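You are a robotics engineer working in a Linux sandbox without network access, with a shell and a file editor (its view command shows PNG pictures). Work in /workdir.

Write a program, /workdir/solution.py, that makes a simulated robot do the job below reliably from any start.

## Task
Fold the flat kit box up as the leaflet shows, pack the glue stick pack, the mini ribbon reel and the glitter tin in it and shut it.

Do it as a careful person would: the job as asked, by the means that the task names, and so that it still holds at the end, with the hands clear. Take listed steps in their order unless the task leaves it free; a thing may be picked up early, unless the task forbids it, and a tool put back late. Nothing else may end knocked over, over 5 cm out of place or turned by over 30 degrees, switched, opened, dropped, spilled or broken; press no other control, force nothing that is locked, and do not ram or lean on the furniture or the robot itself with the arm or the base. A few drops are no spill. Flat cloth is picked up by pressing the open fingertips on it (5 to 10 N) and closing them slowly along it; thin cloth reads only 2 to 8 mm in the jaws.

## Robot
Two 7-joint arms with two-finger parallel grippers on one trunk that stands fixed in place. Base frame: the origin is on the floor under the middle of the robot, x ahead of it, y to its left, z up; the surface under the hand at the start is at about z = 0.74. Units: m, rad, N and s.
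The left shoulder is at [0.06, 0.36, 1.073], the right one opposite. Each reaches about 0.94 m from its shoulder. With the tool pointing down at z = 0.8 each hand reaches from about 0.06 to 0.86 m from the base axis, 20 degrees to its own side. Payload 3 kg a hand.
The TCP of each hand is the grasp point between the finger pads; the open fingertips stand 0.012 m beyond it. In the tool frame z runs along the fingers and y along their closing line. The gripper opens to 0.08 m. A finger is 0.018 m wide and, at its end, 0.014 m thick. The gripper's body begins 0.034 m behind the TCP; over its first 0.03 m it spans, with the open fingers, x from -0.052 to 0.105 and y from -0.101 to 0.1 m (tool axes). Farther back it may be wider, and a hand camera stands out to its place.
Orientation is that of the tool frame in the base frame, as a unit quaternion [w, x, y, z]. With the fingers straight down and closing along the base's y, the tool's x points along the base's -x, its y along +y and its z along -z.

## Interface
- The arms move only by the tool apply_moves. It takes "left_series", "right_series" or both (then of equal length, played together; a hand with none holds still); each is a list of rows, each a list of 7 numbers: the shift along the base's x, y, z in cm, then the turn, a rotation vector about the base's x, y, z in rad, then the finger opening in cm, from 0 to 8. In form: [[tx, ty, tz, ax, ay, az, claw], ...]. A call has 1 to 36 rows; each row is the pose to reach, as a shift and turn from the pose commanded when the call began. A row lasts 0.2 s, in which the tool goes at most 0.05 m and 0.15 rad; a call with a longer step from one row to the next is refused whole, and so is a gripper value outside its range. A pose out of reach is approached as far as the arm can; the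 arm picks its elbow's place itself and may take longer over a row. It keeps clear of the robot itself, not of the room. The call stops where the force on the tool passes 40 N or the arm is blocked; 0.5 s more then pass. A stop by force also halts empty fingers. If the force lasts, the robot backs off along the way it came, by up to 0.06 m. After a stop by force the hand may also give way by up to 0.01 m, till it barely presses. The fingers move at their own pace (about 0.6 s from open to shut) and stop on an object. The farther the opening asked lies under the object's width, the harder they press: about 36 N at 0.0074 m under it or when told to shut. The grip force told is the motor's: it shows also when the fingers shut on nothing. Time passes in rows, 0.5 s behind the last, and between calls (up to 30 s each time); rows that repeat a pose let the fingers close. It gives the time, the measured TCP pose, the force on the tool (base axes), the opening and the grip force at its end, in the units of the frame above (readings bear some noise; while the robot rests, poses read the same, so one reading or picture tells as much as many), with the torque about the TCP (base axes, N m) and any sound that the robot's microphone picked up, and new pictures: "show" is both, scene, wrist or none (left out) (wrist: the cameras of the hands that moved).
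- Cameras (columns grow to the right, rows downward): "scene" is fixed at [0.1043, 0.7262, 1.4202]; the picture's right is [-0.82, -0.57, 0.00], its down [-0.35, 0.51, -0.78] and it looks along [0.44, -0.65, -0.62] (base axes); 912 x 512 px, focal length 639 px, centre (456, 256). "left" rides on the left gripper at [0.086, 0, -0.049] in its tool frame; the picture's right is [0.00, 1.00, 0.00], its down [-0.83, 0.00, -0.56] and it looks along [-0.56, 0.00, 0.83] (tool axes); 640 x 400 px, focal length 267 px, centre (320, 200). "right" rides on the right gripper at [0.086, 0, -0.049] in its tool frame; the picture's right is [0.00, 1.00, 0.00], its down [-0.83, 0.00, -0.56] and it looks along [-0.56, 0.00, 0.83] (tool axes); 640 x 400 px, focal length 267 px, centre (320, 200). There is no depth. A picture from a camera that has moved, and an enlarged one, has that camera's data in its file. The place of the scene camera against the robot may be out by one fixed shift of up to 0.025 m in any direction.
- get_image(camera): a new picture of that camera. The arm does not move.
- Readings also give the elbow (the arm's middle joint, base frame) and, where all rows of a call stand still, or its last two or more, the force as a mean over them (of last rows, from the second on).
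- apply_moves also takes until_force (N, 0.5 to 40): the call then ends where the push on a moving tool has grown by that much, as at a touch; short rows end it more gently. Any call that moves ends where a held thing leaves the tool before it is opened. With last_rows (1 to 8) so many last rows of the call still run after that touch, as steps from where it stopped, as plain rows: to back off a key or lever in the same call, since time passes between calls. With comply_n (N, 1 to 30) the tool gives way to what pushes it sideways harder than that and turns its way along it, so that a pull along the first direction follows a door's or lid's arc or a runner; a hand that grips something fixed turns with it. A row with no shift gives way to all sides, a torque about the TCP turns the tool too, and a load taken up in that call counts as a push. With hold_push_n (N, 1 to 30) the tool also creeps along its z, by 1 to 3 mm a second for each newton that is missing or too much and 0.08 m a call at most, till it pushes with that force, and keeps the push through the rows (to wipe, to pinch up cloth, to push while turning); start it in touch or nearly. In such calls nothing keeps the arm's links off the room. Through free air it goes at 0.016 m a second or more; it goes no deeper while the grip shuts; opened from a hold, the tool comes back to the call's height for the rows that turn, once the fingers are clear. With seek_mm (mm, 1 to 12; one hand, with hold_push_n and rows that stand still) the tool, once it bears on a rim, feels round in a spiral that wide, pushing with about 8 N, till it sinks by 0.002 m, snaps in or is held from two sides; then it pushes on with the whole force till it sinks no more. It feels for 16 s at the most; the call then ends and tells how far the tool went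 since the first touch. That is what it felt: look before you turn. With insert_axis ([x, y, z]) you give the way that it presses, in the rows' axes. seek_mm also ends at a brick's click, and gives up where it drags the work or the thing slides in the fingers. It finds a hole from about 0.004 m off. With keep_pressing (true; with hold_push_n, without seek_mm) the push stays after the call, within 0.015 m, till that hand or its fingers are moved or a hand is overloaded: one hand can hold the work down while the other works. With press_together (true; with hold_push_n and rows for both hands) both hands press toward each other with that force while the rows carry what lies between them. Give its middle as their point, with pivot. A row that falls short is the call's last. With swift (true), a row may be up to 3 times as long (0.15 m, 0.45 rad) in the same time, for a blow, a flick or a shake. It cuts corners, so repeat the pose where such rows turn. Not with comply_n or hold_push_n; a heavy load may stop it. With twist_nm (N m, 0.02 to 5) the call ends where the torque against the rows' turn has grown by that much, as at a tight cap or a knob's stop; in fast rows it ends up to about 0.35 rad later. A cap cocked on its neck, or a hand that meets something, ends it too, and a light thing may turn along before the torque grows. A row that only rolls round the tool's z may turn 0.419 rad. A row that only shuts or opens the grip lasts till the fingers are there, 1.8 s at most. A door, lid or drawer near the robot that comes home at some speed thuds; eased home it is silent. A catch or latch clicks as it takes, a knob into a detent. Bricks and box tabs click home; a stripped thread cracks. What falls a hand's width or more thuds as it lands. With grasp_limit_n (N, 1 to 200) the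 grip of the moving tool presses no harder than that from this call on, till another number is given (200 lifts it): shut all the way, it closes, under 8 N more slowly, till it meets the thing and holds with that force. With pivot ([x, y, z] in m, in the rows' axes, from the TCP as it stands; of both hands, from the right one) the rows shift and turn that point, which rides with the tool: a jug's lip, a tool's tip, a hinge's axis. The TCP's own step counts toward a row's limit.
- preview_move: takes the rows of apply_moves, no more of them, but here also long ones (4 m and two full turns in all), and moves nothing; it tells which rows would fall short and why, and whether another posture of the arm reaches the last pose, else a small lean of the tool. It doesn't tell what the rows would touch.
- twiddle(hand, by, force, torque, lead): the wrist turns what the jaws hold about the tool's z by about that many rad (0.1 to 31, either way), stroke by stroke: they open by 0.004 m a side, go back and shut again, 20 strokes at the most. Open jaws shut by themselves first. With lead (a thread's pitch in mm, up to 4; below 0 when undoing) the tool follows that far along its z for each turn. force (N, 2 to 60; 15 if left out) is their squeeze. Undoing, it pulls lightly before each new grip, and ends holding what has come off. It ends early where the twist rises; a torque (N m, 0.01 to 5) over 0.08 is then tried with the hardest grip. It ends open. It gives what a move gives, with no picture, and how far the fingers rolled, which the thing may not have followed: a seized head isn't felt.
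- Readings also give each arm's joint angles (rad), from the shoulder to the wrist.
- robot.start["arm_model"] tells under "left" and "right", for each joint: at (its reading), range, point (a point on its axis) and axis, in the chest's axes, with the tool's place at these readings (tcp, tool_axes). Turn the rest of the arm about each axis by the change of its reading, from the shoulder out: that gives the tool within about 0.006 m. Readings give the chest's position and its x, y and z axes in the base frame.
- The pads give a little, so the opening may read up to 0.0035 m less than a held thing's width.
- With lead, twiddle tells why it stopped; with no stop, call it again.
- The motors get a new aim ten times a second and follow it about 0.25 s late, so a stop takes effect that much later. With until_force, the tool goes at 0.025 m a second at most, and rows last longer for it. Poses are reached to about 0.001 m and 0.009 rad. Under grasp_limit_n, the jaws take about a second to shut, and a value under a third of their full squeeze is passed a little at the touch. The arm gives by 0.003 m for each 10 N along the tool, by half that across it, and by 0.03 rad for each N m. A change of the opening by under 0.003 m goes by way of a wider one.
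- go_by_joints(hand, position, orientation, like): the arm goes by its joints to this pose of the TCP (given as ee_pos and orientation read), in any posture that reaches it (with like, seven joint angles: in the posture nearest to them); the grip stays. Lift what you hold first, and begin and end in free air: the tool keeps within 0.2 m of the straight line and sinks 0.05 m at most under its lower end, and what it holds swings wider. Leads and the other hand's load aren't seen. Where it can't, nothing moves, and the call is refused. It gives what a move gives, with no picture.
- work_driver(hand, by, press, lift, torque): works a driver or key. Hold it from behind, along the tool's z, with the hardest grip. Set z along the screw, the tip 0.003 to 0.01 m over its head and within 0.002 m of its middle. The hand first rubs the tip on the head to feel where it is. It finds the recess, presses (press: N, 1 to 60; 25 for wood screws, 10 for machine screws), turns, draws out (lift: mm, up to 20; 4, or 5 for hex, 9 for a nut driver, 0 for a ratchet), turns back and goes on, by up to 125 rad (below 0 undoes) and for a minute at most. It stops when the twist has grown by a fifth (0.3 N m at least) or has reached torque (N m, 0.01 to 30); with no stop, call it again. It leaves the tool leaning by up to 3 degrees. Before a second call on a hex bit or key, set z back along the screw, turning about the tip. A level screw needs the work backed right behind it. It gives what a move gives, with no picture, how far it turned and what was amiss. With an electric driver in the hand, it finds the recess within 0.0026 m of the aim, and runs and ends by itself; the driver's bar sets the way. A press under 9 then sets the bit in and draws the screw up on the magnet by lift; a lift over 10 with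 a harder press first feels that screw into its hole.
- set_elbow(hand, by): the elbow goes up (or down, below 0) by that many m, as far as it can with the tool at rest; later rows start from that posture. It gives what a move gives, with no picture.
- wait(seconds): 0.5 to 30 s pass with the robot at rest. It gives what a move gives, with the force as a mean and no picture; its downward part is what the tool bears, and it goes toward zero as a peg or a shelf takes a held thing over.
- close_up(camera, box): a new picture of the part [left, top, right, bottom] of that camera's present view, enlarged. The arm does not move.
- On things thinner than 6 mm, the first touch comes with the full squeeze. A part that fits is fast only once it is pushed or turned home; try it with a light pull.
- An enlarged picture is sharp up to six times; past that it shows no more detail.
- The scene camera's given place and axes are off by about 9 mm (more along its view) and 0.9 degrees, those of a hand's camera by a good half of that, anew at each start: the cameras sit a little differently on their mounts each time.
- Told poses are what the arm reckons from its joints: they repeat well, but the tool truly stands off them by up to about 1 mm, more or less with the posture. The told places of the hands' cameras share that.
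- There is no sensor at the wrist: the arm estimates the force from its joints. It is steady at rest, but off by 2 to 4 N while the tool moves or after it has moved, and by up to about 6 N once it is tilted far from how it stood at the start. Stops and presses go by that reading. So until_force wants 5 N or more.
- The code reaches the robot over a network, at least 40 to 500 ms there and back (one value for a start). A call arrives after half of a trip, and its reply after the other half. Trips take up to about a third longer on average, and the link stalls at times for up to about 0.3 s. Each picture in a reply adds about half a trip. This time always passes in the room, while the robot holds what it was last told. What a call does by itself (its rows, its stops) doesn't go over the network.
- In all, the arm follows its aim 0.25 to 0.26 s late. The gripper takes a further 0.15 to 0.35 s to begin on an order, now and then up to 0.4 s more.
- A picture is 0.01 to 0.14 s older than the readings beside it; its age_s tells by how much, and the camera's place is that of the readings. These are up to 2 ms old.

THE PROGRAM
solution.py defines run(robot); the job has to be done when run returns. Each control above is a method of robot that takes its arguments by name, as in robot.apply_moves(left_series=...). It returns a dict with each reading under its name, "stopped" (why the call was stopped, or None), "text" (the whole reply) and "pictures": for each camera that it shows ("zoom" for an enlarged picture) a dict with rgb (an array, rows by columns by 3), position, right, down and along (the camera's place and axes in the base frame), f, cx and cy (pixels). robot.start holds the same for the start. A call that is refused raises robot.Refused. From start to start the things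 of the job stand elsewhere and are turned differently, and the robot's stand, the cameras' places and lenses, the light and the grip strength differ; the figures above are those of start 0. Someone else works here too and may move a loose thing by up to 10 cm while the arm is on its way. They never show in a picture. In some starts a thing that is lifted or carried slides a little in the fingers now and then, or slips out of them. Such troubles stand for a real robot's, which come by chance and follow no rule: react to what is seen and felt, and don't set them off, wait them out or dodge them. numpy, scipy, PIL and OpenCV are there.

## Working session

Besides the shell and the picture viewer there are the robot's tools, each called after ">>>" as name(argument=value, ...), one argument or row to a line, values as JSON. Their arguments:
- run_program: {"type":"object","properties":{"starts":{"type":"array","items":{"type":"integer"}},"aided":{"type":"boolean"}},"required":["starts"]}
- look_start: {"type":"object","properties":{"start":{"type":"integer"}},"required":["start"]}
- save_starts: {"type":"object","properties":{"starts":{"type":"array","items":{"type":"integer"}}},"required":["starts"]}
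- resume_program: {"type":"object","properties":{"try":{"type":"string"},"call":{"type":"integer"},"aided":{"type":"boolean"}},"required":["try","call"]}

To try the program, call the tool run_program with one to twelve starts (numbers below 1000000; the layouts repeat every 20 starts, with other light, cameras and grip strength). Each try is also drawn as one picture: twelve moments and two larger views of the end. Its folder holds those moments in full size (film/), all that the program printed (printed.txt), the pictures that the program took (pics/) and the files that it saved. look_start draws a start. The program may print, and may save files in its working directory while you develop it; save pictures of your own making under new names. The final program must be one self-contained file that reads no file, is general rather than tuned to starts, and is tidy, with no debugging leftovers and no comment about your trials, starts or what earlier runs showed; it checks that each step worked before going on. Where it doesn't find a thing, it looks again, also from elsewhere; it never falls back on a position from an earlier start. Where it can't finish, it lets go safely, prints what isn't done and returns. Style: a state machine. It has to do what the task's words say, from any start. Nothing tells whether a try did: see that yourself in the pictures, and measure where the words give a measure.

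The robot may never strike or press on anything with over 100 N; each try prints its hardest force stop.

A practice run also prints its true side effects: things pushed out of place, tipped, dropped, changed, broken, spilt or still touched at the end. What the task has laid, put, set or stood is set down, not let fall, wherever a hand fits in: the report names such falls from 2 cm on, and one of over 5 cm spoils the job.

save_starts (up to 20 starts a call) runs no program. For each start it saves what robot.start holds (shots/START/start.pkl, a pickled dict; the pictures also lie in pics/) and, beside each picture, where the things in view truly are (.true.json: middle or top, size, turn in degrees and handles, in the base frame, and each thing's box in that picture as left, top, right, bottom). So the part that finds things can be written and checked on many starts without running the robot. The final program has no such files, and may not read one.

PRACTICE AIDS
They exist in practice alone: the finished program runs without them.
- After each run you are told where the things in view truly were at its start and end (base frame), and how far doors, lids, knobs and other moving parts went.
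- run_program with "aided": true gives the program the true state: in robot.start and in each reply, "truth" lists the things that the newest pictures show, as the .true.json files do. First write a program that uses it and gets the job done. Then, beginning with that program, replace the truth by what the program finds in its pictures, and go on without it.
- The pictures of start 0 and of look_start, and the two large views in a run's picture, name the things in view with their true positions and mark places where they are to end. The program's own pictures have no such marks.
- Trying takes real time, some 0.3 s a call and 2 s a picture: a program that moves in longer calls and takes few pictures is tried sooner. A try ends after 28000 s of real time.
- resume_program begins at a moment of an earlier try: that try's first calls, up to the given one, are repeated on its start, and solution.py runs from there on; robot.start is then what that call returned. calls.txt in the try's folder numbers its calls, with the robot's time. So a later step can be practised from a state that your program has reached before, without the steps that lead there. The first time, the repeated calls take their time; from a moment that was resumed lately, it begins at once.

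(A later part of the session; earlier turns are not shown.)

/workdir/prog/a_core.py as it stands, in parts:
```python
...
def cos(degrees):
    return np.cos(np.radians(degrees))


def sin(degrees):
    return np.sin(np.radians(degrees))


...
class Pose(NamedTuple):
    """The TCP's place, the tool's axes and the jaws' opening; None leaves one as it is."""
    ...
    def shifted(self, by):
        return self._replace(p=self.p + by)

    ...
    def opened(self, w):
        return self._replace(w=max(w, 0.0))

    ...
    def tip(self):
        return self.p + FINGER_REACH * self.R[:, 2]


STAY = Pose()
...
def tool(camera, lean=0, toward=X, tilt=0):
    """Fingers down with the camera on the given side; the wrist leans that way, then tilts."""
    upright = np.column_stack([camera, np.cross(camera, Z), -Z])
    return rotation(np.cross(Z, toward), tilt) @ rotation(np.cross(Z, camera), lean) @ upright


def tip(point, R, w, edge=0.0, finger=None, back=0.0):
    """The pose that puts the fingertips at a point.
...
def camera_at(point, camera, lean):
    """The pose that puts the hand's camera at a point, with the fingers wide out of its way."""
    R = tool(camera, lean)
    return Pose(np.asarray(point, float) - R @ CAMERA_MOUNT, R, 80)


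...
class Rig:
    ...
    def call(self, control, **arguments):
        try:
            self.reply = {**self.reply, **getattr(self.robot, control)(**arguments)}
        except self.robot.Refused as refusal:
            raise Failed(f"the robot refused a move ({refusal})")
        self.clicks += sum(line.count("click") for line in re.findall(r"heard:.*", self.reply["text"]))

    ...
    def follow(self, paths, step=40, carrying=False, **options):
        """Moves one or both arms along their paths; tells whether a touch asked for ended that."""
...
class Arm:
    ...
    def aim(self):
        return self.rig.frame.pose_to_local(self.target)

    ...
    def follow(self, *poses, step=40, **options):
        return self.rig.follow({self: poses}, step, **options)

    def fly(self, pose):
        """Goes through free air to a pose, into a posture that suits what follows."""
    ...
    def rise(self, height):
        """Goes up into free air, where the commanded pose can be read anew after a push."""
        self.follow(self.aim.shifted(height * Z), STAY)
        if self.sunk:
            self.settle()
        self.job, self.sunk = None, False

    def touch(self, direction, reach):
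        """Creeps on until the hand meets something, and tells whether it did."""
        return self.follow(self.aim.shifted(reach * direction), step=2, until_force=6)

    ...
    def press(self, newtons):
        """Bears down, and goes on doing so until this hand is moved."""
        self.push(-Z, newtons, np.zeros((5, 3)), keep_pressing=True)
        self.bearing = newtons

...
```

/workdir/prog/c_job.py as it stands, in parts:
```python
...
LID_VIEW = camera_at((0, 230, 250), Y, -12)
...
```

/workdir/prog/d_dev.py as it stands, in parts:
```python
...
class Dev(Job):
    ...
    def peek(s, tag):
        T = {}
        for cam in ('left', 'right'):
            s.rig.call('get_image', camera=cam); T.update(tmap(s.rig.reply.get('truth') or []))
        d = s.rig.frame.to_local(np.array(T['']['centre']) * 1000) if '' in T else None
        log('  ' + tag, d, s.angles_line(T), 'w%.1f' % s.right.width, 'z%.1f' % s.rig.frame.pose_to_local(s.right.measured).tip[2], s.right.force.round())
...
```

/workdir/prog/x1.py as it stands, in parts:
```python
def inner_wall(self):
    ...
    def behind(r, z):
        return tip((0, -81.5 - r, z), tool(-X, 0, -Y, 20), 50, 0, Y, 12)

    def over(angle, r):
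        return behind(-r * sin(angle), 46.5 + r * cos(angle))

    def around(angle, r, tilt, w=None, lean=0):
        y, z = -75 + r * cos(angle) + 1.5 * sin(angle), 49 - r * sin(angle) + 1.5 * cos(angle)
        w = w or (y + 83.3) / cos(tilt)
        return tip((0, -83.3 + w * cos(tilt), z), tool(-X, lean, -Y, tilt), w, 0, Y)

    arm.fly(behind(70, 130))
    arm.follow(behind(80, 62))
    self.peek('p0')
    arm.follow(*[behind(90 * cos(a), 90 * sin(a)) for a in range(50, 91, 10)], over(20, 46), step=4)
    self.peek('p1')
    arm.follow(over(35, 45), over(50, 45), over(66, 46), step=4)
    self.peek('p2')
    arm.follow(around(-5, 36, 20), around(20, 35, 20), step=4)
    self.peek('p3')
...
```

```bash
cd /workdir && dev/L 2
```

```text
=== /workdir/runs/074_start14/

inner_wall 156 t=303 | loc 160 l drift [-0.1 2.1] -0.1 t0 lf=94 F=42 T=3 I=22 | p0 [0. -0.6 1. ] L=92 R=92 lf=94 F=42 T=3 I=22 w49.9 z49.4 [2. 2. 1.] | p1 [0. -0.6 2. ] L=92 R=92 lf=94 F=87 T=6 I=27 B=1 w49.7 z77.0 [1. -2. -1.] | p2 [1. -0.6 1. ] L=92 R=92 lf=94 F=91 T=22 I=50 w49.2 z54.6 [2. -3. 2.] | p3 [1. -0.6 1. ] L=92 R=92 lf=94 F=91 T=28 I=80 w46.3 z34.2 [2. -4. 7.] | stop 183 stopped in row 4 (right hand): the held thing left the tool; the commanded pose is now the | p4 [1.1 0.4 1. ] L=92 R=92 F=89 T=21 I=121 w32.6 z22.8 [2. -0. 4.] | p5 [1.1 1.4 1. ] L=92 R=92 rb=94 F=91 T=26 I=134 w24.0 z15.9 [1. -2. 7.] | pinch [0. -1.6 2. ] L=92 R=92 F=91 T=38 I=130 w15.6 z9.5 [1. 6. 2.] | lean [1. -1.6 2. ] L=92 R=92 F=91 T=50 I=125 w11.5 z10.0 [-0. 1. 2.] | palm [1. -0.6 1. ] L=92 R=92 F=91 T=57 I=121 w9.6 z8.1 [-7. -8. 14.] | palm [2. -0.6 1. ] L=92 R=92 F=91 T=60 I=120 w9.1 z7.1 [-5. -10. 21.] | palm [2. -0.6 1. ] L=92 R=92 F=90 T=61 I=119 w9.1 z6.9 [-10. -15. 27.] | free [2. -0.6 1. ] L=92 R=92 F=52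 T=35 I=74 w59.5 z63.6 [3. 0. 1.]
lock_tabs 213 t=367 | top [0.3 -74.6 47.9] [-10.1 -13.8 35.2]
END L=75 R=75 F=50 T=35 I=74
=== /workdir/runs/075_start1/

inner_wall 159 t=309 | loc 163 l drift [0.3 1.9] -0.1 t0 F=44 T=8 I=17 | p0 [0.3 -0.5 1. ] L=91 R=89 F=44 T=8 I=17 w49.5 z49.3 [0. -0. 2.] | p1 [0.3 -0.5 2. ] L=91 R=90 F=87 T=11 I=20 w49.4 z77.5 [0. -2. 1.] | p2 [0.3 -0.5 1. ] L=92 R=91 F=91 T=33 I=39 w49.1 z54.0 [0. -5. 6.] | p3 [0.3 0.5 1. ] L=92 R=91 F=87 T=71 I=39 w45.0 z31.9 [1. 2. 4.] | p4 [0.3 0.5 1. ] L=92 R=91 F=90 T=98 I=39 w28.3 z23.0 [1. 1. 5.] | p5 [0.3 0.5 1. ] L=92 R=92 F=90 T=98 I=57 w22.4 z17.7 [-3. -1. 14.] | pinch [0.3 1.5 1. ] L=92 R=92 rb=94 F=90 T=70 I=110 w8.8 z15.5 [-2. 3. 10.] | lean [0.3 1.5 1. ] L=92 R=92 F=90 T=70 I=110 w9.2 z15.5 [-1. 5. 9.] | palm [0.3 1.5 1. ] L=92 R=92 F=90 T=70 I=110 w9.2 z15.5 [-2. 3. 14.] | palm [0.3 1.5 1. ] L=92 R=92 lb=94 rb=94 F=90 T=71 I=109 w9.2 z15.1 [-5. -0. 20.] | palm [1.3 1.5 1. ] L=92 R=92 lb=94 rb=94 F=90 T=71 I=109 w9.2 z7.0 [-2. -1. 22.] | free [1.3 1.5 1. ] L=92 R=92 lb=94 rb=95 F=90 T=72 I=106 w60.2 z64.0 [-0. -0. 0.]
lock_tabs 215 t=374 | top [0.3 -75.2 50.2] [-9.2 -13.4 29.6]
END L=92 R=92 F=90 T=72 I=106
```

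```bash
cd /workdir && grep -l "click" runs/*/log.txt runs/*/printed.txt 2>/dev/null | tr '\n' ' '; echo; grep -n "def " dev/lib2.py | tr '\n' ' '; echo; for r in $(grep -l "click" runs/*/log.txt | tail -4); do echo == $r; grep -B7 -A2 click $r | cut -c1-220 | head -24; done
```

```text
runs/047_start1/log.txt 
2:def tip_to(d,a): return rot(np.cross(Z,d),a) 3:def tool(cam,lean=0,toward=None,tilt=0): 6:def touch(g,b,h,depth=.015,f=6,d=(0,0,-1)): 9:def st(g,tag,cams=('scene',)): 11:def getbox(g,cams=('left','right','scene')): 16:    def __init__(s,o,u,L): s.o=np.array([*o,1.5]); s.u=np.array([*u,0.]); s.L=L 17:    def at(s,a,r,along=(0,0,0)): 20:def pry(g,b,h,pn,along,name,cam_out=True,N=15,w=40,top=40,sw=10): 35:def lift(g,b,h,pn,along,cam,lean,name,top=95): 43:def pinch_pose(b,pn,a,r,along,cam,lean,w=None): 45:def hold(g,b,h,pt,Rb,f=20,tip=(8.5,0,12),w=0,n=6): 49:def up(g,h,d=.06,w=None): g.play({h:[(g.cmd[h][0]+[0,0,d],None,w)]}) 50:def take(g,b,h,pn,along,cam,lean,r=28): 54:def ear(g,b,h,s,e,a,lean=20,wend=14,z=20): 58:    def C(f,r=35,d=12): 68:def release(g,b,h,pn,along,cam,lean,a=78): 70:def overfold(g,b,h,pn,along,cam,lean,top=152,r=33): 72:    def P(a,r): 76:def front1(g,b,h='right',w=30): 93:def ear(g,b,h,s,e,a,lean=20,wend=14,z=20,dbg=False): 96:    def C(f,r=35,d=12): 98:    def P(f,w): return b.pose(C(f),R,(0,sg*(w/2+7),12),w) 99:    def Q(f,outer): return P(f,outer-s*C(f)[0]-7) 111:def earhold(g,b,h='left',lean=12): 118:def front2(g,b,h='right'): 119:    def A(r,z,t,w): return b.pose((0,-81.5-r,z),tool(-X,0,-Y,t),(0,w/2+14,12),w) 120:    def B(y,z,t,w=None): 129:def earhold(g,b,h='left',lean=12): 136:def front2(g,b,h='right'): 137:    def A(r,z,t,w): return b.pose((0,-81.5-r,z),tool(-X,0,-Y,t),(0,w/2+12,12),w) 138:    def B(th,d,t,w=None): 144:    def go(*grp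): 154:def earhold(g,b,h='left',lean=22): 160:def front2(g,b,h='right',ln=-18,zh=49): 161:    def A(r,z,t,w): return b.pose((0,-81.5-r,z),tool(-X,0,-Y,t),(0,w/2+12,12),w) 162:    def B(th,d,t,w=None,l=0): 168:    def go(*grp,step=.004): 183:def hinged(b,o,deg,pose): 186:def mv(g,b,h,*path,step=.01,tag='p',cams=None,**kw): 192:def anchor(g,b,h='right',z=20): 195:def press(g,h,n=20): g.play({h:[(None,)]*6},hold_push_n=n,keep_pressing=True,insert_axis=[0,0,-1]) 196:def backwall(g,b): 197:    def P(a,lean,k=20,out=0): 208:def tuck(g,b,h,o,u,L,cam,beta0,h0=27,top=175,tilt=0): 210:    def T(x,z,t,w,hh,finger): 213:    def W(th,hh,c=15,gap=0): 217:    def A(th,t,w,r=29): 235:def turned(b,o,Rb,pose): 237:def mv2(g,b,paths,step=.004,tag='p',**kw): 242:def wing(g,b,s,piv,top=175,L=38,by=235,roll=22,lean=10): 246:    def T(x,z,t,w,finger): 249:    def W(th,dz=0,c=15,gap=0): 253:    def A(th,t,w,r=29): 259:    def both(*a,**k): mv2(g,b,{'left':[rl(r,q) for r,q in a],'right':[rl(r,p0) for r,q in a]},**k) 269:def unpress(g,h,d=.009): up(g,h,d); g.play({h:[(None,)]}); g.sync(h) 271:def wing(g,b,s,piv,top=175,L=38,by=235,roll=38,lean=10,psi=48): 275:    def T(x,z,t,w): 278:    def W(th,c=14,gap=0,w=None): 282:    def A(th,t,w,r=29): 288:    def both(*a,**k): mv2(g,b,{'left':[rl(r,q) for r,q in a],'right':[rl(r,p0) for r,q in a]},**k) 298:def wing(g,b,s,piv,top=175,L=38,by=235,roll=38,lean=10): 302:    def T(x,z,t,w): 305:    def W(th,psi=90,c=16,gap=0,w=None): 309:    def A(th,t,w,r=29): 315:    def both(*a,**k): mv2(g,b,{'left':[rl(r,q) for r,q in a],'right':[rl(r,p0) for r,q in a]},**k) 325:def flatten(g,b,s,by=220,zend=4): 327:    def T(x,z,t=0,w=40): 334:def lidpose(b,B,Ld,s,lean,out=0,w=0): 338:def P0(b): return b.pose((0,-78,20),tool(-X,0),(0,0,12),0) 339:def backwall(g,b,end=234.5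,first=True): 340:    def P(a,lean,k=20,out=0,ld=0): 349:def hook(L,th,psi=90,c=16,gap=0,w=None): 353:def flap(g,b,top=95): 355:    def W(beta,*a,**k): 363:def wing(g,b,s,piv,L=38,by=230,roll=38,lean=10): 366:    def T(x,z,t,w): 369:    def W(*a,**k): 373:    def both(*a,**k): mv2(g,b,{'left':[rl(r,q) for r,q in a],'right':[rl(r,p0) for r,q in a]},**k) 379:def flatten(g,b,s,by=220,zend=4): 381:    def T(x,z,t=0,w=40): 389:def shut(g,b,cam=-X): 391:    def C(B,Ld,s,t,out=0): 395:    def K(phi,dy=0,c=9): 405:    def Fp(phi,fl,r=29,out=0): 421:def flap(g,b,top=95): 423:    def W(beta,*a,**k): 431:def precrease(g,b,ld=55): 434:    def Q(a,k=20,out=0): 440:def shut(g,b,cam=-X): 442:    def C(B,Ld,t,out=0,s=80.7): 446:    def K(phi,dy=0,c=9): 455:    def Fp(phi,fl,r=29,out=0): 471:def toppress(g,b,lean=52): 474:def shut(g,b,cam=-X): 476:    def C(B,Ld,t,out=0,s=80.7): 480:    def K(phi,dy=0): 488:    def Fp(phi,fl,r=29,out=0): 505:def state(g,tag='',cams=('scene',),name=None): 514:def getbox(g,cams=('left','right','scene')): 518:def shut2(g,b,cam=-X,lean=30,r=23): 520:    def K(phi,dy=0): 526:    def Fp(phi,fl,r=r,out=0): 
== runs/047_start1/log.txt
touch r [ -0.1 -75.5  50.8] e [0. 0. 0.] F [-0.8 -1.1  1.4] w 0.0 30.6
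NOTE ['heard: click, click']
p r [ -0.2 -74.2  49.8] e [0. 0. 0.] F [-3.2 -1.7 10.8] w 0.0 30.8 heard: click, click
## 7  t0 L=92 R=91 lf=90 lb=88 rb=91 F=90 T=80 I=99 B=0 Lid=-0 lw=1 rw=0 fl=0
['heard: click, click']
p r [ -0.2 -74.   49.6] e [0. 0. 0.] F [-4.5 -3.2 19.4] w 0.0 30.6
## 9  t0 L=92 R=91 lf=90 lb=88 rb=91 F=91 T=80 I=99 B=0 Lid=-0 lw=1 rw=0 fl=0
```

```bash
cd /workdir && ls runs/075_start1 runs/075_start1/pics | tr '\n' ' '
```

```text
runs/075_start1: calls.txt film film.png log.txt pics printed.txt s_inner_wall_159.pkl s_lock_tabs_215.pkl solution.py v163.pkl  runs/075_start1/pics: 200_left.json 200_left.png 213_left.json 213_left.png 214_right.json 214_right.png 216_left.json 216_left.png 217_right.json 217_right.png 219_left.json 219_left.png 220_right.json 220_right.png 222_left.json 222_left.png 223_right.json 223_right.png 226_left.json 226_left.png 227_right.json 227_right.png 229_left.json 229_left.png 230_right.json 230_right.png 232_left.json 232_left.png 233_right.json 233_right.png 235_left.json 235_left.png 236_right.json 236_right.png 239_left.json 239_left.png 240_right.json 240_right.png 243_left.json 243_left.png 244_right.json 244_right.png 247_left.json 247_left.png 248_right.json 248_right.png 254_left.json 254_left.png 255_right.json 255_right.png 268_scene.json 268_scene.png 
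```

```bash
cd /workdir && cut -c1-200 runs/047_start1/log.txt | head -30; sed -n 160,182p dev/lib2.py
```

```text
touch r [ -0.1 -75.5  50.8] e [0. 0. 0.] F [-0.8 -1.1  1.4] w 0.0 30.6
NOTE ['heard: click, click']
p r [ -0.2 -74.2  49.8] e [0. 0. 0.] F [-3.2 -1.7 10.8] w 0.0 30.8 heard: click, click
## 7  t0 L=92 R=91 lf=90 lb=88 rb=91 F=90 T=80 I=99 B=0 Lid=-0 lw=1 rw=0 fl=0
['heard: click, click']
p r [ -0.2 -74.   49.6] e [0. 0. 0.] F [-4.5 -3.2 19.4] w 0.0 30.6
## 9  t0 L=92 R=91 lf=90 lb=88 rb=91 F=91 T=80 I=99 B=0 Lid=-0 lw=1 rw=0 fl=0
[]
p r [ -0.  -73.8  48.8] e [0. 0. 0.] F [-5.1 -3.5 24.1] w 0.0 30.5
## 11  t0 L=92 R=91 lf=91 lb=88 rb=91 F=91 T=88 I=91 B=0 Lid=-0 lw=1 rw=0 fl=0
[]
p r [ -0.1 -73.6  48.3] e [0. 0. 0.] F [-6.6 -5.2 29.9] w 0.0 30.5
## 13  t0 L=92 R=91 lf=91 lb=88 rb=91 F=91 T=94 I=86 B=0 Lid=-0 lw=1 rw=0 fl=0
[]
## 15 up t0 L=92 R=92 lf=90 lb=88 rb=91 F=89 T=94 I=86 B=0 Lid=-0 lw=1 rw=0
## 18 up t0 L=91 R=91 lf=90 rf=90 lb=88 rb=91 F=89 T=93 I=86 B=0 Lid=-0
## 20 end t0 L=91 R=91 lf=90 rf=90 lb=88 rb=91 F=89 T=93 I=86 B=0 Lid=-0
## 21 end t0 L=91 R=91 lf=90 rf=90 lb=88 rb=91 F=89 T=93 I=86 B=0 Lid=-0
## 22 end t0 L=91 R=91 lf=90 rf=90 lb=88 rb=91 F=89 T=93 I=86 B=0 Lid=-0
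def front2(g,b,h='right',ln=-18,zh=49):
    def A(r,z,t,w): return b.pose((0,-81.5-r,z),tool(-X,0,-Y,t),(0,w/2+12,12),w)
    def B(th,d,t,w=None,l=0):
        c,s=cs(th-180); y=-75+d*c+1.5*s; z=zh-d*s+1.5*c
        w=(y+83.3)/cs(t)[0] if w is None else w
        return b.pose((0,-83.3+w*cs(t)[0],z),tool(-X,l,-Y,t),(0,w/2,12),w)
    fly(g,h,A(70,130,20,50))
    g.play({h:[A(72,56,20,50)]})
    def go(*grp,step=.004):
        for k in range(3):
            g.play({h:list(grp)},step=step)
            if 'left the tool' not in str(g.last['stopped']): break
        sh(g,b,h,'p'); st(g,'',(h,))
        if g.last['stopped']: raise Abort()
        print(*[n for n in g.last['text'].split('\n') if 'lick' in n or 'sound' in n])
    go(*[A(78*cs(a)[0],78*cs(a)[1],20,50) for a in (50,60,70,80,90,100,110)],A(-44,66,20,50),B(175,39,20),B(200,37,20))
    go(B(220,35,15)); go(B(235,33.5,10)); go(B(248,32.5,5)); go(B(259,31.5,2)); go(B(270,31,0,7),(None,),(None,))
    go(B(270,31,0,10),(None,),B(270,31,0,10,ln))
    for d in (36,38,40,42,44):
        go(B(270,d,0,10,ln),(None,),step=.002)
        if g.F(h)[2]>26: break
    g.play({h:[B(270,31,0,10,ln),(None,None,.06),(None,)]}); st(g,'open',(h,)); up(g,h,.08); st(g,'up',(h,))
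```

View /workdir/runs/075_start1/pics/254_left.png

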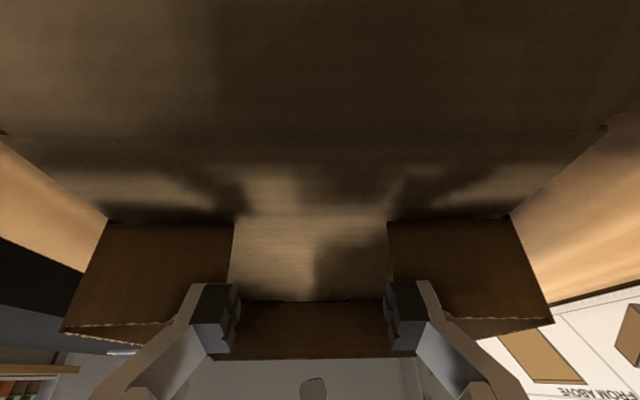

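```bash
cd /workdir && python3 - <<'E'
p='prog/x1.py'; s=open(p).read()
i=s.index("    arm.fly(behind(70, 130))")
s=s[:i]+'''    def deep(w, z):
        return tip((0, -83.3 + w, z), tool(-X, -8), w, 0, Y)

    arm.fly(behind(70, 130))
    arm.follow(behind(80, 62))
    arm.follow(*[behind(90 * cos(a), 90 * sin(a)) for a in range(50, 91, 10)], over(20, 46),
               over(35, 45), over(50, 45), over(66, 46), around(-5, 36, 20), around(20, 35, 20),
               around(40, 34, 15), around(50, 36, 8, None, -4), step=4)
    self.peek('p4')
    arm.follow(deep(33, 16), deep(33, 10), step=3)
    self.peek('p5')
    arm.follow(deep(33, 6), STAY, step=1.5)
    self.peek('deep')
    arm.follow(deep(22, 6), deep(9, 6).opened(0), STAY, STAY, step=3)
    self.peek('pinch')
    arm.follow(deep(9, 6).opened(11), STAY, STAY)
    self.peek('loose')
    for newtons in (16, 29):
        arm.press(newtons)
        self.peek('palm')
    arm.rise(16)
    arm.follow(Pose(w=60), STAY)
    arm.rise(55)
    self.peek('free')
    on_top = tip((0, -76, 51), tool(-X), 0)
    arm.follow(on_top.shifted(25 * Z), STAY, STAY, on_top.shifted(6 * Z))
    arm.touch(-Z, 15)
    for newtons in (14, 29):
        arm.press(newtons)
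    self.peek('top')
    for d in (-3, 6, -3):
        arm.follow(arm.aim.shifted(d * Y), STAY, hold_push_n=29, insert_axis=[0, 0, -1], keep_pressing=True, step=1)
        self.peek('wig')
    arm.rise(30)
    self.peek('off')
    arm.follow(on_top.shifted(3 * Z))
    arm.follow(on_top.shifted(-16 * Z), step=1.5, until_force=36)
    self.peek('push')
    arm.rise(30)
    arm.follow(arm.aim.shifted([0, -130, 50]))
    self.left.rise(100)
    self.left.fly(LID_VIEW)
    self.rig.call('close_up', camera='left', box=[200, 250, 440, 400])
    return "back_wall"
Dev.inner_wall = inner_wall
'''
open(p,'w').write(s)
E
X=x1.py prog/mk 'runs/073_*/s_inner_wall_*.pkl' back_wall
```

```text
runs/073_start1 159 309.0
runs/073_start14 156 303.0
runs/073_start3 149 279.0
runs/073_start8 168 344.0
```

>>> resume_program(
  try="073_start1",
  call=159,
  aided=true,
)

```text
start 1: the program ran to its end; ended at 402 s after 75 calls; force stops 0; side effects: none; picture: runs/076_start1/film.png
truly, at the start (base frame, m): flat kit box middle [0.463, 0.198, 0.741], turned -1.0 degrees; glue stick pack middle [0.617, -0.156, 0.752], turned 163.0 degrees; flat kit box inside top [0.463, 0.2, 0.743], turned -1.0 degrees; mini ribbon reel middle [0.581, -0.303, 0.753], turned 174.0 degrees; glitter tin middle [0.567, -0.217, 0.753], turned 149.0 degrees; box leaflet middle [0.797, 0.219, 0.873], turned -96.0 degrees; order tray middle [0.59, -0.226, 0.746], turned 159.0 degrees; flat kit box right side middle [0.572, 0.197, 0.741], turned to 0.0 degrees (shut 90.0, open 0.0); flat kit box right back ear middle [0.572, 0.301, 0.741], turned to 0.0 degrees (shut 90.0, open 0.0); flat kit box right front ear middle [0.57, 0.091, 0.741], turned to -0.0 degrees (shut 90.0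, open 0.0); flat kit box back wall middle [0.464, 0.303, 0.741], turned to -0.0 degrees (shut 90.0, open 0.0); flat kit box front wall middle [0.461, 0.094, 0.741], turned to -0.0 degrees (shut 90.0, open 0.0); flat kit box right lid wing middle [0.564, 0.404, 0.741], turned to 0.0 degrees (shut 90.0, open 0.0); flat kit box wall top middle [0.461, 0.068, 0.741], turned to -0.0 degrees (shut 90.0, open 0.0); flat kit box inner wall middle [0.461, 0.043, 0.741], turned to -0.0 degrees (shut 90.0, open 0.0); purple t-shirt middle [0.832, -0.255, 0.776], its own corners (two of the hem, then the upper outer ends) [[0.832, -0.175, 0.742], [0.843, -0.248, 0.742], [0.74, -0.302, 0.741], [0.915, -0.2, 0.741]], the middle of its top edge [0.819, -0.337, 0.745], 19% lying open
truly, at the end (base frame, m): flat kit box middle [0.446, 0.292, 0.741], turned 0.0 degrees; glue stick pack middle [0.617, -0.156, 0.752], turned 163.0 degrees; flat kit box inside top [0.446, 0.294, 0.743], turned 0.0 degrees; glitter tin middle [0.567, -0.217, 0.753], turned 149.0 degrees; flat kit box wall top middle [0.447, 0.183, 0.78], turned to 51.8 degrees (shut 90.0, open 0.0); flat kit box inner wall middle [0.447, 0.204, 0.79], turned to 57.9 degrees (shut 90.0, open 0.0); flat kit box front wall middle [0.447, 0.196, 0.759], turned to 50.1 degrees (shut 90.0, open 0.0); flat kit box left front ear middle [0.383, 0.214, 0.77], turned to 89.5 degrees (shut 90.0, open 0.0); flat kit box right front ear middle [0.51, 0.214, 0.77], turned to 89.1 degrees (shut 90.0, open 0.0); flat kit box left back ear middle [0.379, 0.37, 0.769], turned to 90.7 degrees (shut 90.0, open 0.0); flat kit box right back ear middle [0.512, 0.37, 0.769], turned to 91.8 degrees (shut 90.0, open 0.0); flat kit box lid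 middle [0.445, 0.496, 0.742], turned to -0.4 degrees (shut 90.0, open 0.0); flat kit box back wall middle [0.446, 0.397, 0.742], turned to 0.3 degrees (shut 90.0, open 0.0); flat kit box left lid wing middle [0.346, 0.498, 0.742], turned to 0.1 degrees (shut 90.0, open 0.0); flat kit box right lid wing middle [0.544, 0.499, 0.742], turned to 0.1 degrees (shut 90.0, open 0.0); flat kit box lid flap middle [0.444, 0.59, 0.742], turned to 0.0 degrees (shut 90.0, open 0.0)
truly, parts that move: flat kit box right side turns from 90 (shut) to 0 (open) degrees: 0 at the start, 0 to 92 on the way, 77.9 at the end; flat kit box right back ear turns from 90 (shut) to 0 (open) degrees: 0 at the start, 0 to 95 on the way, 91.8 at the end; flat kit box right front ear turns from 90 (shut) to 0 (open) degrees: -0 at the start, -0 to 90.4 on the way, 89.1 at the end; flat kit box back wall turns from 90 (shut) to 0 (open) degrees: -0 at the start, -0 to 0.7 on the way, 0.3 at the end; flat kit box front wall turns from 90 (shut) to 0 (open) degrees: -0 at the start, -0 to 90.6 on the way, 50.1 at the end; flat kit box right lid wing turns from 90 (shut) to 0 (open) degrees: 0 at the start, 0 to 0.1 on the way, 0.1 at the end; flat kit box wall top turns from 90 (shut) to 0 (open) degrees: -0 at the start, -0 to 97.4 on the way, 51.8 at the end; flat kit box inner wall turns from 90 (shut) to 0 (open) degrees: -0 at the start, -0 to 109.7 on the way, 57.9 at the end
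```

```bash
cd /workdir && dev/L 1
```

```text
=== /workdir/runs/076_start1/

inner_wall 159 t=309 | loc 163 l drift [0.2 1.9] -0.1 t0 L=75 R=74 F=44 T=8 I=17 | p4 [0.4 0.5 1. ] L=92 R=92 F=88 T=92 I=46 w33.3 z21.6 [1. 2. 4.] | p5 [0.4 -0.5 1. ] L=92 R=92 F=88 T=97 I=53 w33.5 z10.1 [-2. 1. 3.] | deep [0.4 -0.5 1. ] L=92 R=92 F=88 T=97 I=50 w33.0 z7.9 [-0. 0. 4.] | pinch [0.4 0.5 1. ] L=92 R=92 F=90 T=70 I=110 w8.8 z7.1 [-1. 3. 1.] | loose [0.4 -0.5 1. ] L=92 R=92 F=90 T=70 I=106 w12.0 z7.2 [-2. 0. 1.] | palm [1.4 -0.5 1. ] L=92 R=92 F=90 T=70 I=106 w12.0 z6.8 [-6. -7. 15.] | palm [1.4 -0.5 1. ] L=92 R=92 F=90 T=71 I=106 w12.2 z6.3 [-9. -11. 29.] | free [1.4 -0.5 1. ] L=92 R=92 F=90 T=70 I=106 w59.7 z63.2 [-1. 1. 0.] | top [1.4 -0.5 1. ] L=92 R=92 F=90 T=71 I=104 w0.0 z50.5 [-10. -13. 30.] | wig [1.4 -0.5 1. ] L=92 R=92 F=90 T=71 I=104 w0.0 z50.4 [-5. -3. 29.] | wig [1.4 -0.5 1. ] L=92 R=92 rb=94 F=90 T=71 I=104 w0.0 z50.2 [-8. -14. 31.] | wig [1.4 -0.5 1. ] L=92 R=92 rb=94 F=90 T=70 I=104 w0.0 z50.3 [-4. -7. 27.] | off [1.4 -0.5 1. ] L=92 R=92 rb=94 F=89 T=70 I=104 w0.0 z65.1 [0. 0. -1.] | push [1.4 -0.5 1. ] L=92 R=92 lb=94 rb=95 F=87 T=81 I=65 w0.0 z48.7 [-4. -7. 25.]
END L=78 F=50 T=52 I=58
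```

```bash
cd /workdir && python3 - <<'E'
p='prog/x1.py'; s=open(p).read()
i=s.index("    self.peek('p4')")
s=s[:i]+'''    arm.follow(deep(33, 16), deep(33, 10), deep(30, 6), step=3)
    for k in range(3):
        arm.follow(deep(22, 6), deep(18, 3), deep(16, 0.5), STAY, step=1.5)
        self.peek('deep')
        arm.follow(*[deep(max(w + 2, 10), 0.5).opened(w) for w in np.arange(13.5, 3.9, -0.5)], STAY)
        self.peek('pinch')
        arm.follow(deep(10, 0.5).opened(12), STAY, deep(10, -3).opened(12), STAY, step=1)
        self.peek('loose')
        if self.rig.clicks: break
    arm.follow(deep(10, 12).opened(12), step=3)
    arm.follow(deep(10, 12).opened(30), STAY)
    arm.rise(70)
    self.peek('free')
    on_top = tip((0, -76, 51), tool(-X), 0)
    arm.follow(on_top.shifted(25 * Z), STAY, STAY, on_top.shifted(6 * Z))
    arm.touch(-Z, 15)
    for newtons in (14, 29):
        arm.press(newtons)
    self.peek('top')
    arm.rise(30)
    arm.follow(arm.aim.shifted([0, -130, 50]))
    self.left.rise(100)
    return "back_wall"
Dev.inner_wall = inner_wall
'''
open(p,'w').write(s)
E
X=x1.py prog/mk 'runs/073_*/s_inner_wall_*.pkl' back_wall
```

```text
runs/073_start1 159 309.0
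runs/073_start14 156 303.0
runs/073_start3 149 279.0
runs/073_start8 168 344.0
```

>>> resume_program(
  try="073_start1",
  call=159,
  aided=true,
)

```text
start 1: the program ran to its end; ended at 413 s after 64 calls; force stops 0; side effects: none; picture: runs/077_start1/film.png
truly, at the start (base frame, m): flat kit box middle [0.463, 0.198, 0.741], turned -1.0 degrees; glue stick pack middle [0.617, -0.156, 0.752], turned 163.0 degrees; flat kit box inside top [0.463, 0.2, 0.743], turned -1.0 degrees; mini ribbon reel middle [0.581, -0.303, 0.753], turned 174.0 degrees; glitter tin middle [0.567, -0.217, 0.753], turned 149.0 degrees; box leaflet middle [0.797, 0.219, 0.873], turned -96.0 degrees; order tray middle [0.59, -0.226, 0.746], turned 159.0 degrees; flat kit box right side middle [0.572, 0.197, 0.741], turned to 0.0 degrees (shut 90.0, open 0.0); flat kit box right back ear middle [0.572, 0.301, 0.741], turned to 0.0 degrees (shut 90.0, open 0.0); flat kit box right front ear middle [0.57, 0.091, 0.741], turned to -0.0 degrees (shut 90.0, open 0.0); flat kit box back wall middle [0.464, 0.303, 0.741], turned to -0.0 degrees (shut 90.0, open 0.0); flat kit box front wall middle [0.461, 0.094, 0.741], turned to -0.0 degrees (shut 90.0, open 0.0); flat kit box right lid wing middle [0.564, 0.404, 0.741], turned to 0.0 degrees (shut 90.0, open 0.0); flat kit box wall top middle [0.461, 0.068, 0.741], turned to -0.0 degrees (shut 90.0, open 0.0); flat kit box inner wall middle [0.461, 0.043, 0.741], turned to -0.0 degrees (shut 90.0, open 0.0); purple t-shirt middle [0.832, -0.255, 0.776], its own corners (two of the hem, then the upper outer ends) [[0.832, -0.175, 0.742], [0.843, -0.248, 0.742], [0.74, -0.302, 0.741], [0.915, -0.2, 0.741]],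 the middle of its top edge [0.819, -0.337, 0.745], 19% lying open
truly, at the end (base frame, m): flat kit box middle [0.447, 0.293, 0.741], turned 0.0 degrees; glue stick pack middle [0.617, -0.156, 0.752], turned 163.0 degrees; flat kit box inside top [0.447, 0.295, 0.743], turned 0.0 degrees; glitter tin middle [0.567, -0.217, 0.753], turned 149.0 degrees; flat kit box left back ear middle [0.379, 0.371, 0.77], turned to 90.7 degrees (shut 90.0, open 0.0); flat kit box right back ear middle [0.515, 0.371, 0.77], turned to 91.8 degrees (shut 90.0, open 0.0); flat kit box wall top middle [0.447, 0.181, 0.778], turned to 44.3 degrees (shut 90.0, open 0.0); flat kit box back wall middle [0.447, 0.397, 0.742], turned to 0.3 degrees (shut 90.0, open 0.0); flat kit box inner wall middle [0.447, 0.202, 0.79], turned to 65.1 degrees (shut 90.0, open 0.0); flat kit box front wall middle [0.447, 0.196, 0.758], turned to 47.5 degrees (shut 90.0, open 0.0); flat kit box left side middle [0.355, 0.293, 0.763], turned to 75.2 degrees (shut 90.0, open 0.0); flat kit box right side middle [0.539, 0.293, 0.763], turned to 74.6 degrees (shut 90.0, open 0.0); flat kit box left front ear middle [0.382, 0.214, 0.771], turned to 89.7 degrees (shut 90.0, open 0.0); flat kit box right front ear middle [0.512, 0.215, 0.771], turned to 89.0 degrees (shut 90.0, open 0.0); flat kit box lid middle [0.446, 0.496, 0.742], turned to -0.4 degrees (shut 90.0, open 0.0); flat kit box left lid wing middle [0.347, 0.499, 0.742], turned to 0.1 degrees (shut 90.0, open 0.0)
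truly, parts that move: flat kit box right side turns from 90 (shut) to 0 (open) degrees: 0 at the start, 0 to 92 on the way, 74.6 at the end; flat kit box right back ear turns from 90 (shut) to 0 (open) degrees: 0 at the start, 0 to 97 on the way, 91.8 at the end; flat kit box right front ear turns from 90 (shut) to 0 (open) degrees: -0 at the start, -0 to 90.1 on the way, 89 at the end; flat kit box back wall turns from 90 (shut) to 0 (open) degrees: -0 at the start, -0 to 1.5 on the way, 0.3 at the end; flat kit box front wall turns from 90 (shut) to 0 (open) degrees: -0 at the start, -0 to 90.6 on the way, 47.5 at the end; flat kit box right lid wing turns from 90 (shut) to 0 (open) degrees: 0 at the start, 0 to 0.1 on the way, 0.1 at the end; flat kit box wall top turns from 90 (shut) to 0 (open) degrees: -0 at the start, -0 to 78.8 on the way, 44.3 at the end; flat kit box inner wall turns from 90 (shut) to 0 (open) degrees: -0 at the start, -0 to 110.6 on the way, 65.1 at the end
```

>>> resume_program(
  try="073_start14",
  call=156,
  aided=true,
)

```text
start 14: the program ran to its end; ended at 403 s after 63 calls; force stops 0; side effects: none; picture: runs/078_start14/film.png
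truly, at the start (base frame, m): flat kit box middle [0.627, 0.156, 0.741], turned 0.0 degrees; glue stick pack middle [0.674, -0.179, 0.752], turned 70.0 degrees; flat kit box inside top [0.627, 0.158, 0.743], turned 0.0 degrees; mini ribbon reel middle [0.529, -0.135, 0.753], turned 81.0 degrees; glitter tin middle [0.616, -0.125, 0.753], turned 56.0 degrees; flat kit box back wall middle [0.626, 0.26, 0.741], turned to -0.0 degrees (shut 90.0, open 0.0); flat kit box right back ear middle [0.735, 0.26, 0.741], turned to 0.0 degrees (shut 90.0, open 0.0); flat kit box right side middle [0.736, 0.157, 0.741], turned to 0.0 degrees (shut 90.0, open 0.0); flat kit box lid middle [0.625, 0.359, 0.741], turned to 0.0 degrees (shut 90.0, open 0.0); flat kit box left back ear middle [0.517, 0.259, 0.741], turned to 0.0 degrees (shut 90.0, open 0.0); flat kit box right lid wing middle [0.725, 0.363, 0.741], turned to 0.0 degrees (shut 90.0, open 0.0); flat kit box left side middle [0.517, 0.155, 0.741], turned to 0.0 degrees (shut 90.0, open 0.0); flat kit box front wall middle [0.627, 0.052, 0.741], turned to -0.0 degrees (shut 90.0, open 0.0); flat kit box right front ear middle [0.736, 0.05, 0.741], turned to -0.0 degrees (shut 90.0, open 0.0); order tray middle [0.605, -0.148, 0.746], turned 66.0 degrees; flat kit box left lid wing middle [0.526, 0.362, 0.741], turned to 0.0 degrees (shut 90.0, open 0.0)
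truly, at the end (base frame, m): flat kit box middle [0.502, 0.289, 0.741], turned 2.0 degrees; glue stick pack middle [0.674, -0.179, 0.752], turned 70.0 degrees; flat kit box inside top [0.502, 0.291, 0.743], turned 2.0 degrees; mini ribbon reel middle [0.529, -0.135, 0.753], turned 81.0 degrees; glitter tin middle [0.616, -0.125, 0.753], turned 56.0 degrees; flat kit box wall top middle [0.506, 0.172, 0.775], turned to 16.8 degrees (shut 90.0, open 0.0); flat kit box inner wall middle [0.505, 0.188, 0.792], turned to 82.0 degrees (shut 90.0, open 0.0); flat kit box left back ear middle [0.431, 0.367, 0.77], turned to 84.6 degrees (shut 90.0, open 0.0); flat kit box right back ear middle [0.567, 0.372, 0.77], turned to 84.0 degrees (shut 90.0, open 0.0); flat kit box back wall middle [0.498, 0.393, 0.742], turned to 0.2 degrees (shut 90.0, open 0.0); flat kit box front wall middle [0.505, 0.191, 0.757], turned to 42.2 degrees (shut 90.0, open 0.0); flat kit box right front ear middle [0.57, 0.213, 0.771], turned to 89.9 degrees (shut 90.0, open 0.0); flat kit box left front ear middle [0.44, 0.209, 0.771], turned to 90.4 degrees (shut 90.0, open 0.0); flat kit box left side middle [0.409, 0.286, 0.763], turned to 74.9 degrees (shut 90.0, open 0.0); flat kit box right side middle [0.594, 0.292, 0.763], turned to 73.9 degrees (shut 90.0, open 0.0); flat kit box lid middle [0.495, 0.492, 0.742], turned to -0.3 degrees (shut 90.0, open 0.0)
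truly, parts that move: flat kit box back wall turns from 90 (shut) to 0 (open) degrees: -0 at the start, -0 to 7.1 on the way, 0.2 at the end; flat kit box right back ear turns from 90 (shut) to 0 (open) degrees: 0 at the start, 0 to 91.3 on the way, 84 at the end; flat kit box right side turns from 90 (shut) to 0 (open) degrees: 0 at the start, 0 to 92 on the way, 73.9 at the end; flat kit box lid turns from 90 (shut) to 0 (open) degrees: 0 at the start, -0.4 to 0 on the way, -0.3 at the end; flat kit box left back ear turns from 90 (shut) to 0 (open) degrees: 0 at the start, 0 to 90.4 on the way, 84.6 at the end; flat kit box right lid wing turns from 90 (shut) to 0 (open) degrees: 0 at the start, 0 to 0 on the way, 0 at the end; flat kit box left side turns from 90 (shut) to 0 (open) degrees: 0 at the start, 0 to 92.1 on the way, 74.9 at the end; flat kit box front wall turns from 90 (shut) to 0 (open) degrees: -0 at the start, -0 to 90.8 on the way, 42.2 at the end
```

```bash
cd /workdir && dev/L 2
```

```text
=== /workdir/runs/077_start1/

inner_wall 159 t=309 | loc 163 l drift [0.2 1.9] -0.1 t0 L=75 R=74 F=44 T=8 I=17 | deep [1.4 0.5 1. ] L=92 R=92 F=89 T=79 I=89 w18.5 z6.2 [-4. 3. 10.] | pinch [1.4 0.5 1. ] L=92 R=92 F=89 T=75 I=96 w16.4 z6.1 [-1. 9. 9.] | loose [1.4 0.5 1. ] L=92 R=92 rb=94 F=89 T=72 I=101 w14.4 z6.5 [-2. 1. 16.] | stop 187 stopped in row 14 (right hand): the held thing left the tool; the commanded pose is now th | stop 188 stopped in row 1 (right hand): the held thing left the tool; the commanded pose is now the | deep [1.4 0.5 1. ] L=92 R=92 rb=94 F=89 T=74 I=97 w16.9 z6.6 [-2. 0. 12.] | pinch [1.4 0.5 1. ] L=92 R=92 lb=94 rb=95 F=90 T=70 I=110 w8.8 z6.7 [-5. -3. 13.] | loose [1.4 0.5 1. ] L=92 R=92 lb=94 rb=95 F=90 T=70 I=106 w12.0 z6.5 [-6.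 -6. 18.] | deep [1.4 0.5 1. ] L=92 R=92 lb=94 rb=96 F=90 T=70 I=106 w17.0 z6.8 [-3. -1. 13.] | pinch [1.4 0.5 1. ] L=92 R=92 lb=95 rb=96 F=90 T=70 I=111 w8.8 z6.8 [-2. -3. 12.] | loose [1.4 0.5 1. ] L=92 R=92 lb=95 rb=96 F=90 T=70 I=106 w12.1 z6.5 [-3. -3. 17.] | free [1.4 0.5 1. ] L=92 R=92 lb=96 rb=96 F=51 T=44 I=65 w30.3 z81.9 [-0. -1. -0.] | top [1.4 0.5 1. ] L=92 R=92 lb=96 rb=97 F=49 T=46 I=79 w0.0 z48.5 [-7. -12. 30.]
END L=75 R=75 F=48 T=44 I=65
=== /workdir/runs/078_start14/

inner_wall 156 t=303 | loc 160 l drift [-0.1 2.1] -0.1 t0 lf=94 F=42 T=3 I=22 | stop 173 stopped in row 12 (right hand): the held thing left the tool; the commanded pose is now th | deep [1.1 0.4 1. ] L=92 R=92 F=87 T=15 I=126 w31.0 z9.4 [3. 12. 11.] | pinch [1. -2.6 1. ] L=92 R=92 lb=87 rb=87 F=87 T=15 I=126 w30.7 z9.2 [0. 15. 13.] | loose [1. -2.6 1. ] L=92 R=92 lb=87 rb=87 F=87 T=14 I=127 w30.7 z9.1 [-1. 9. 19.] | deep [1. -2.6 1. ] L=92 R=92 lb=86 rb=87 F=88 T=12 I=131 w30.0 z9.1 [-2. 3. 14.] | pinch [1. -2.6 1. ] L=92 R=92 lb=86 rb=87 F=90 T=11 I=136 w26.9 z9.1 [2. 8. 11.] | loose [1. -2.6 1. ] L=92 R=92 lb=87 rb=87 F=91 T=23 I=136 w20.9 z8.8 [-4. -3. 20.] | deep [1. -2.6 1. ] L=92 R=92 lb=87 rb=87 F=91 T=21 I=136 w21.4 z9.0 [-4. -8. 17.] | pinch [1. -2.6 1. ] L=92 R=92 lb=87 rb=87 F=91 T=27 I=134 w19.2 z9.2 [-1. -3. 15.] | loose [1. -2.6 1. ] L=92 R=92 lb=88 rb=88 F=91 T=30 I=133 w18.7 z9.0 [-6. -6. 19.] | free [0.9 -5.6 11. ] L=92 R=92 rb=88 F=52 T=17 I=82 B=7 w30.0 z82.5 [2. 1. -1.] | top [0.8 -6.6 1. ] L=92 R=92 lb=84 rb=83 F=45 T=19 I=106 w0.0 z42.3 [-7. -10. 29.]
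END L=75 R=74 lb=85 rb=84 F=42 T=17 I=82
```

```bash
cd /workdir && python3 - <<'E'
p='prog/x1.py'; s=open(p).read()
i=s.index("    arm.follow(deep(33, 16), deep(33, 10), deep(30, 6), step=3)")
s=s[:i]+'''    arm.follow(deep(33, 16), deep(33, 10), deep(33, 7), step=3)
    arm.follow(deep(22, 7), deep(9, 7).opened(0), STAY, STAY, step=3)
    self.peek('pinch')
    self.left.rise(100)
    self.peek('leftoff')
    arm.follow(deep(10, 7).opened(9), STAY, STAY)
    self.peek('loose')
    for newtons in (16, 29):
        arm.press(newtons)
        self.peek('palm')
    arm.follow(deep(10, 8), STAY)
    arm.follow(Pose(w=40), STAY)
    arm.rise(70)
    self.peek('free')
    arm.follow(arm.aim.shifted([0, -130, 50]))
    self.left.fly(camera_at((48, 40, 135), Y, 5))
    self.rig.call('close_up', camera='left', box=[220, 150, 420, 275])
    self.left.fly(LID_VIEW)
    on_top = tip((0, -76, 51), tool(-X), 0)
    arm.follow(on_top.shifted(25 * Z), STAY, STAY, on_top.shifted(6 * Z))
    arm.touch(-Z, 15)
    for newtons in (14, 29):
        arm.press(newtons)
        self.peek('top')
    arm.rise(30)
    arm.follow(arm.aim.shifted([0, -130, 50]))
    self.left.fly(camera_at((48, 40, 135), Y, 5))
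    self.rig.call('close_up', camera='left', box=[220, 150, 420, 275])
    return "back_wall"
Dev.inner_wall = inner_wall
'''
open(p,'w').write(s)
E
X=x1.py prog/mk 'runs/073_*/s_inner_wall_*.pkl' back_wall
```

```text
runs/073_start1 159 309.0
runs/073_start14 156 303.0
runs/073_start3 149 279.0
runs/073_start8 168 344.0
```

>>> resume_program(
  try="073_start1",
  call=159,
  aided=true,
)

```text
start 1: the program ran to its end; ended at 397 s after 61 calls; force stops 0; side effects: none; picture: runs/079_start1/film.png
truly, at the start (base frame, m): flat kit box middle [0.463, 0.198, 0.741], turned -1.0 degrees; glue stick pack middle [0.617, -0.156, 0.752], turned 163.0 degrees; flat kit box inside top [0.463, 0.2, 0.743], turned -1.0 degrees; mini ribbon reel middle [0.581, -0.303, 0.753], turned 174.0 degrees; glitter tin middle [0.567, -0.217, 0.753], turned 149.0 degrees; box leaflet middle [0.797, 0.219, 0.873], turned -96.0 degrees; order tray middle [0.59, -0.226, 0.746], turned 159.0 degrees; flat kit box right side middle [0.572, 0.197, 0.741], turned to 0.0 degrees (shut 90.0, open 0.0); flat kit box right back ear middle [0.572, 0.301, 0.741], turned to 0.0 degrees (shut 90.0, open 0.0); flat kit box right front ear middle [0.57, 0.091, 0.741], turned to -0.0 degrees (shut 90.0, open 0.0); flat kit box back wall middle [0.464, 0.303, 0.741], turned to -0.0 degrees (shut 90.0, open 0.0); flat kit box front wall middle [0.461, 0.094, 0.741], turned to -0.0 degrees (shut 90.0, open 0.0); flat kit box right lid wing middle [0.564, 0.404, 0.741], turned to 0.0 degrees (shut 90.0, open 0.0); flat kit box wall top middle [0.461, 0.068, 0.741], turned to -0.0 degrees (shut 90.0, open 0.0); flat kit box inner wall middle [0.461, 0.043, 0.741],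 turned to -0.0 degrees (shut 90.0, open 0.0); purple t-shirt middle [0.832, -0.255, 0.776], its own corners (two of the hem, then the upper outer ends) [[0.832, -0.175, 0.742], [0.843, -0.248, 0.742], [0.74, -0.302, 0.741], [0.915, -0.2, 0.741]], the middle of its top edge [0.819, -0.337, 0.745], 19% lying open
truly, at the end (base frame, m): flat kit box middle [0.448, 0.294, 0.741], turned 0.0 degrees; glue stick pack middle [0.617, -0.156, 0.752], turned 163.0 degrees; flat kit box inside top [0.448, 0.296, 0.743], turned 0.0 degrees; glitter tin middle [0.567, -0.217, 0.753], turned 149.0 degrees; flat kit box wall top middle [0.448, 0.216, 0.787], turned to 87.2 degrees (shut 90.0, open 0.0); flat kit box right front ear middle [0.507, 0.216, 0.764], turned to 89.6 degrees (shut 90.0, open 0.0); flat kit box inner wall middle [0.448, 0.22, 0.765], turned to 91.9 degrees (shut 90.0, open 0.0); flat kit box front wall middle [0.448, 0.213, 0.764], turned to 89.3 degrees (shut 90.0, open 0.0); flat kit box right side middle [0.535, 0.294, 0.764], turned to 89.1 degrees (shut 90.0, open 0.0); flat kit box left front ear middle [0.39, 0.216, 0.764], turned to 89.6 degrees (shut 90.0, open 0.0); flat kit box right back ear middle [0.51, 0.372, 0.764], turned to 91.4 degrees (shut 90.0, open 0.0); flat kit box left side middle [0.362, 0.295, 0.764], turned to 89.1 degrees (shut 90.0, open 0.0); flat kit box left back ear middle [0.387, 0.373, 0.764], turned to 90.3 degrees (shut 90.0, open 0.0); flat kit box back wall middle [0.449, 0.399, 0.741], turned to 0.0 degrees (shut 90.0, open 0.0); flat kit box lid middle [0.449, 0.498, 0.741], turned to -0.0 degrees (shut 90.0, open 0.0); flat kit box right lid wing middle [0.548, 0.5, 0.742], turned to 0.2 degrees (shut 90.0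, open 0.0)
truly, parts that move: flat kit box right side turns from 90 (shut) to 0 (open) degrees: 0 at the start, 0 to 92 on the way, 89.1 at the end; flat kit box right back ear turns from 90 (shut) to 0 (open) degrees: 0 at the start, 0 to 93.7 on the way, 91.4 at the end; flat kit box right front ear turns from 90 (shut) to 0 (open) degrees: -0 at the start, -0 to 90.8 on the way, 89.6 at the end; flat kit box back wall turns from 90 (shut) to 0 (open) degrees: -0 at the start, -0.4 to 0.4 on the way, 0 at the end; flat kit box front wall turns from 90 (shut) to 0 (open) degrees: -0 at the start, -0 to 90.7 on the way, 89.3 at the end; flat kit box right lid wing turns from 90 (shut) to 0 (open) degrees: 0 at the start, 0 to 0.2 on the way, 0.2 at the end; flat kit box wall top turns from 90 (shut) to 0 (open) degrees: -0 at the start, -0 to 87.2 on the way, 87.2 at the end; flat kit box inner wall turns from 90 (shut) to 0 (open) degrees: -0 at the start, -0 to 110.5 on the way, 91.9 at the end
```

```bash
cd /workdir && dev/L 1; ls $(dev/last 1)pics | grep -i zoom
```

```text
=== /workdir/runs/079_start1/

inner_wall 159 t=309 | loc 163 l drift [0.2 1.9] -0.1 t0 L=75 R=74 F=44 T=8 I=17 | stop 176 stopped in row 12 (right hand): the held thing left the tool; the commanded pose is now th | pinch [0.4 1.5 1. ] L=92 R=92 rb=94 F=90 T=70 I=110 w8.8 z7.0 [-2. 7. -0.] | leftoff [1.4 -0.5 2. ] L=92 R=92 F=90 T=70 I=110 w8.8 z6.9 [-1. 1. 3.] | loose [1.4 -0.5 2. ] L=88 R=88 F=90 T=70 I=110 w9.4 z6.8 [0. -1. 2.] | palm [2.4 0.5 1. ] L=89 R=89 F=90 T=76 I=104 w9.6 z6.3 [-3. -5. 16.] | 193 heard: click, click | palm [3.4 1.5 2. ] L=89 R=89 F=90 T=82 I=98 w9.9 z5.3 [-6. -7. 29.] | free [2.4 2.5 2. ] L=89 R=89 F=89 T=83 I=96 w40.0 z63.2 [-1. 1. -1.] | top [3.4 2.5 1. ] L=89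 R=89 F=90 T=83 I=96 w0.0 z49.4 [-2. -1. 13.] | top [3.4 2.5 1. ] L=89 R=89 F=91 T=87 I=92 w0.0 z48.8 [-6. -9. 28.]
END L=89 R=89 F=89 T=87 I=92
244_zoom.json
244_zoom.png
260_zoom.json
260_zoom.png
```

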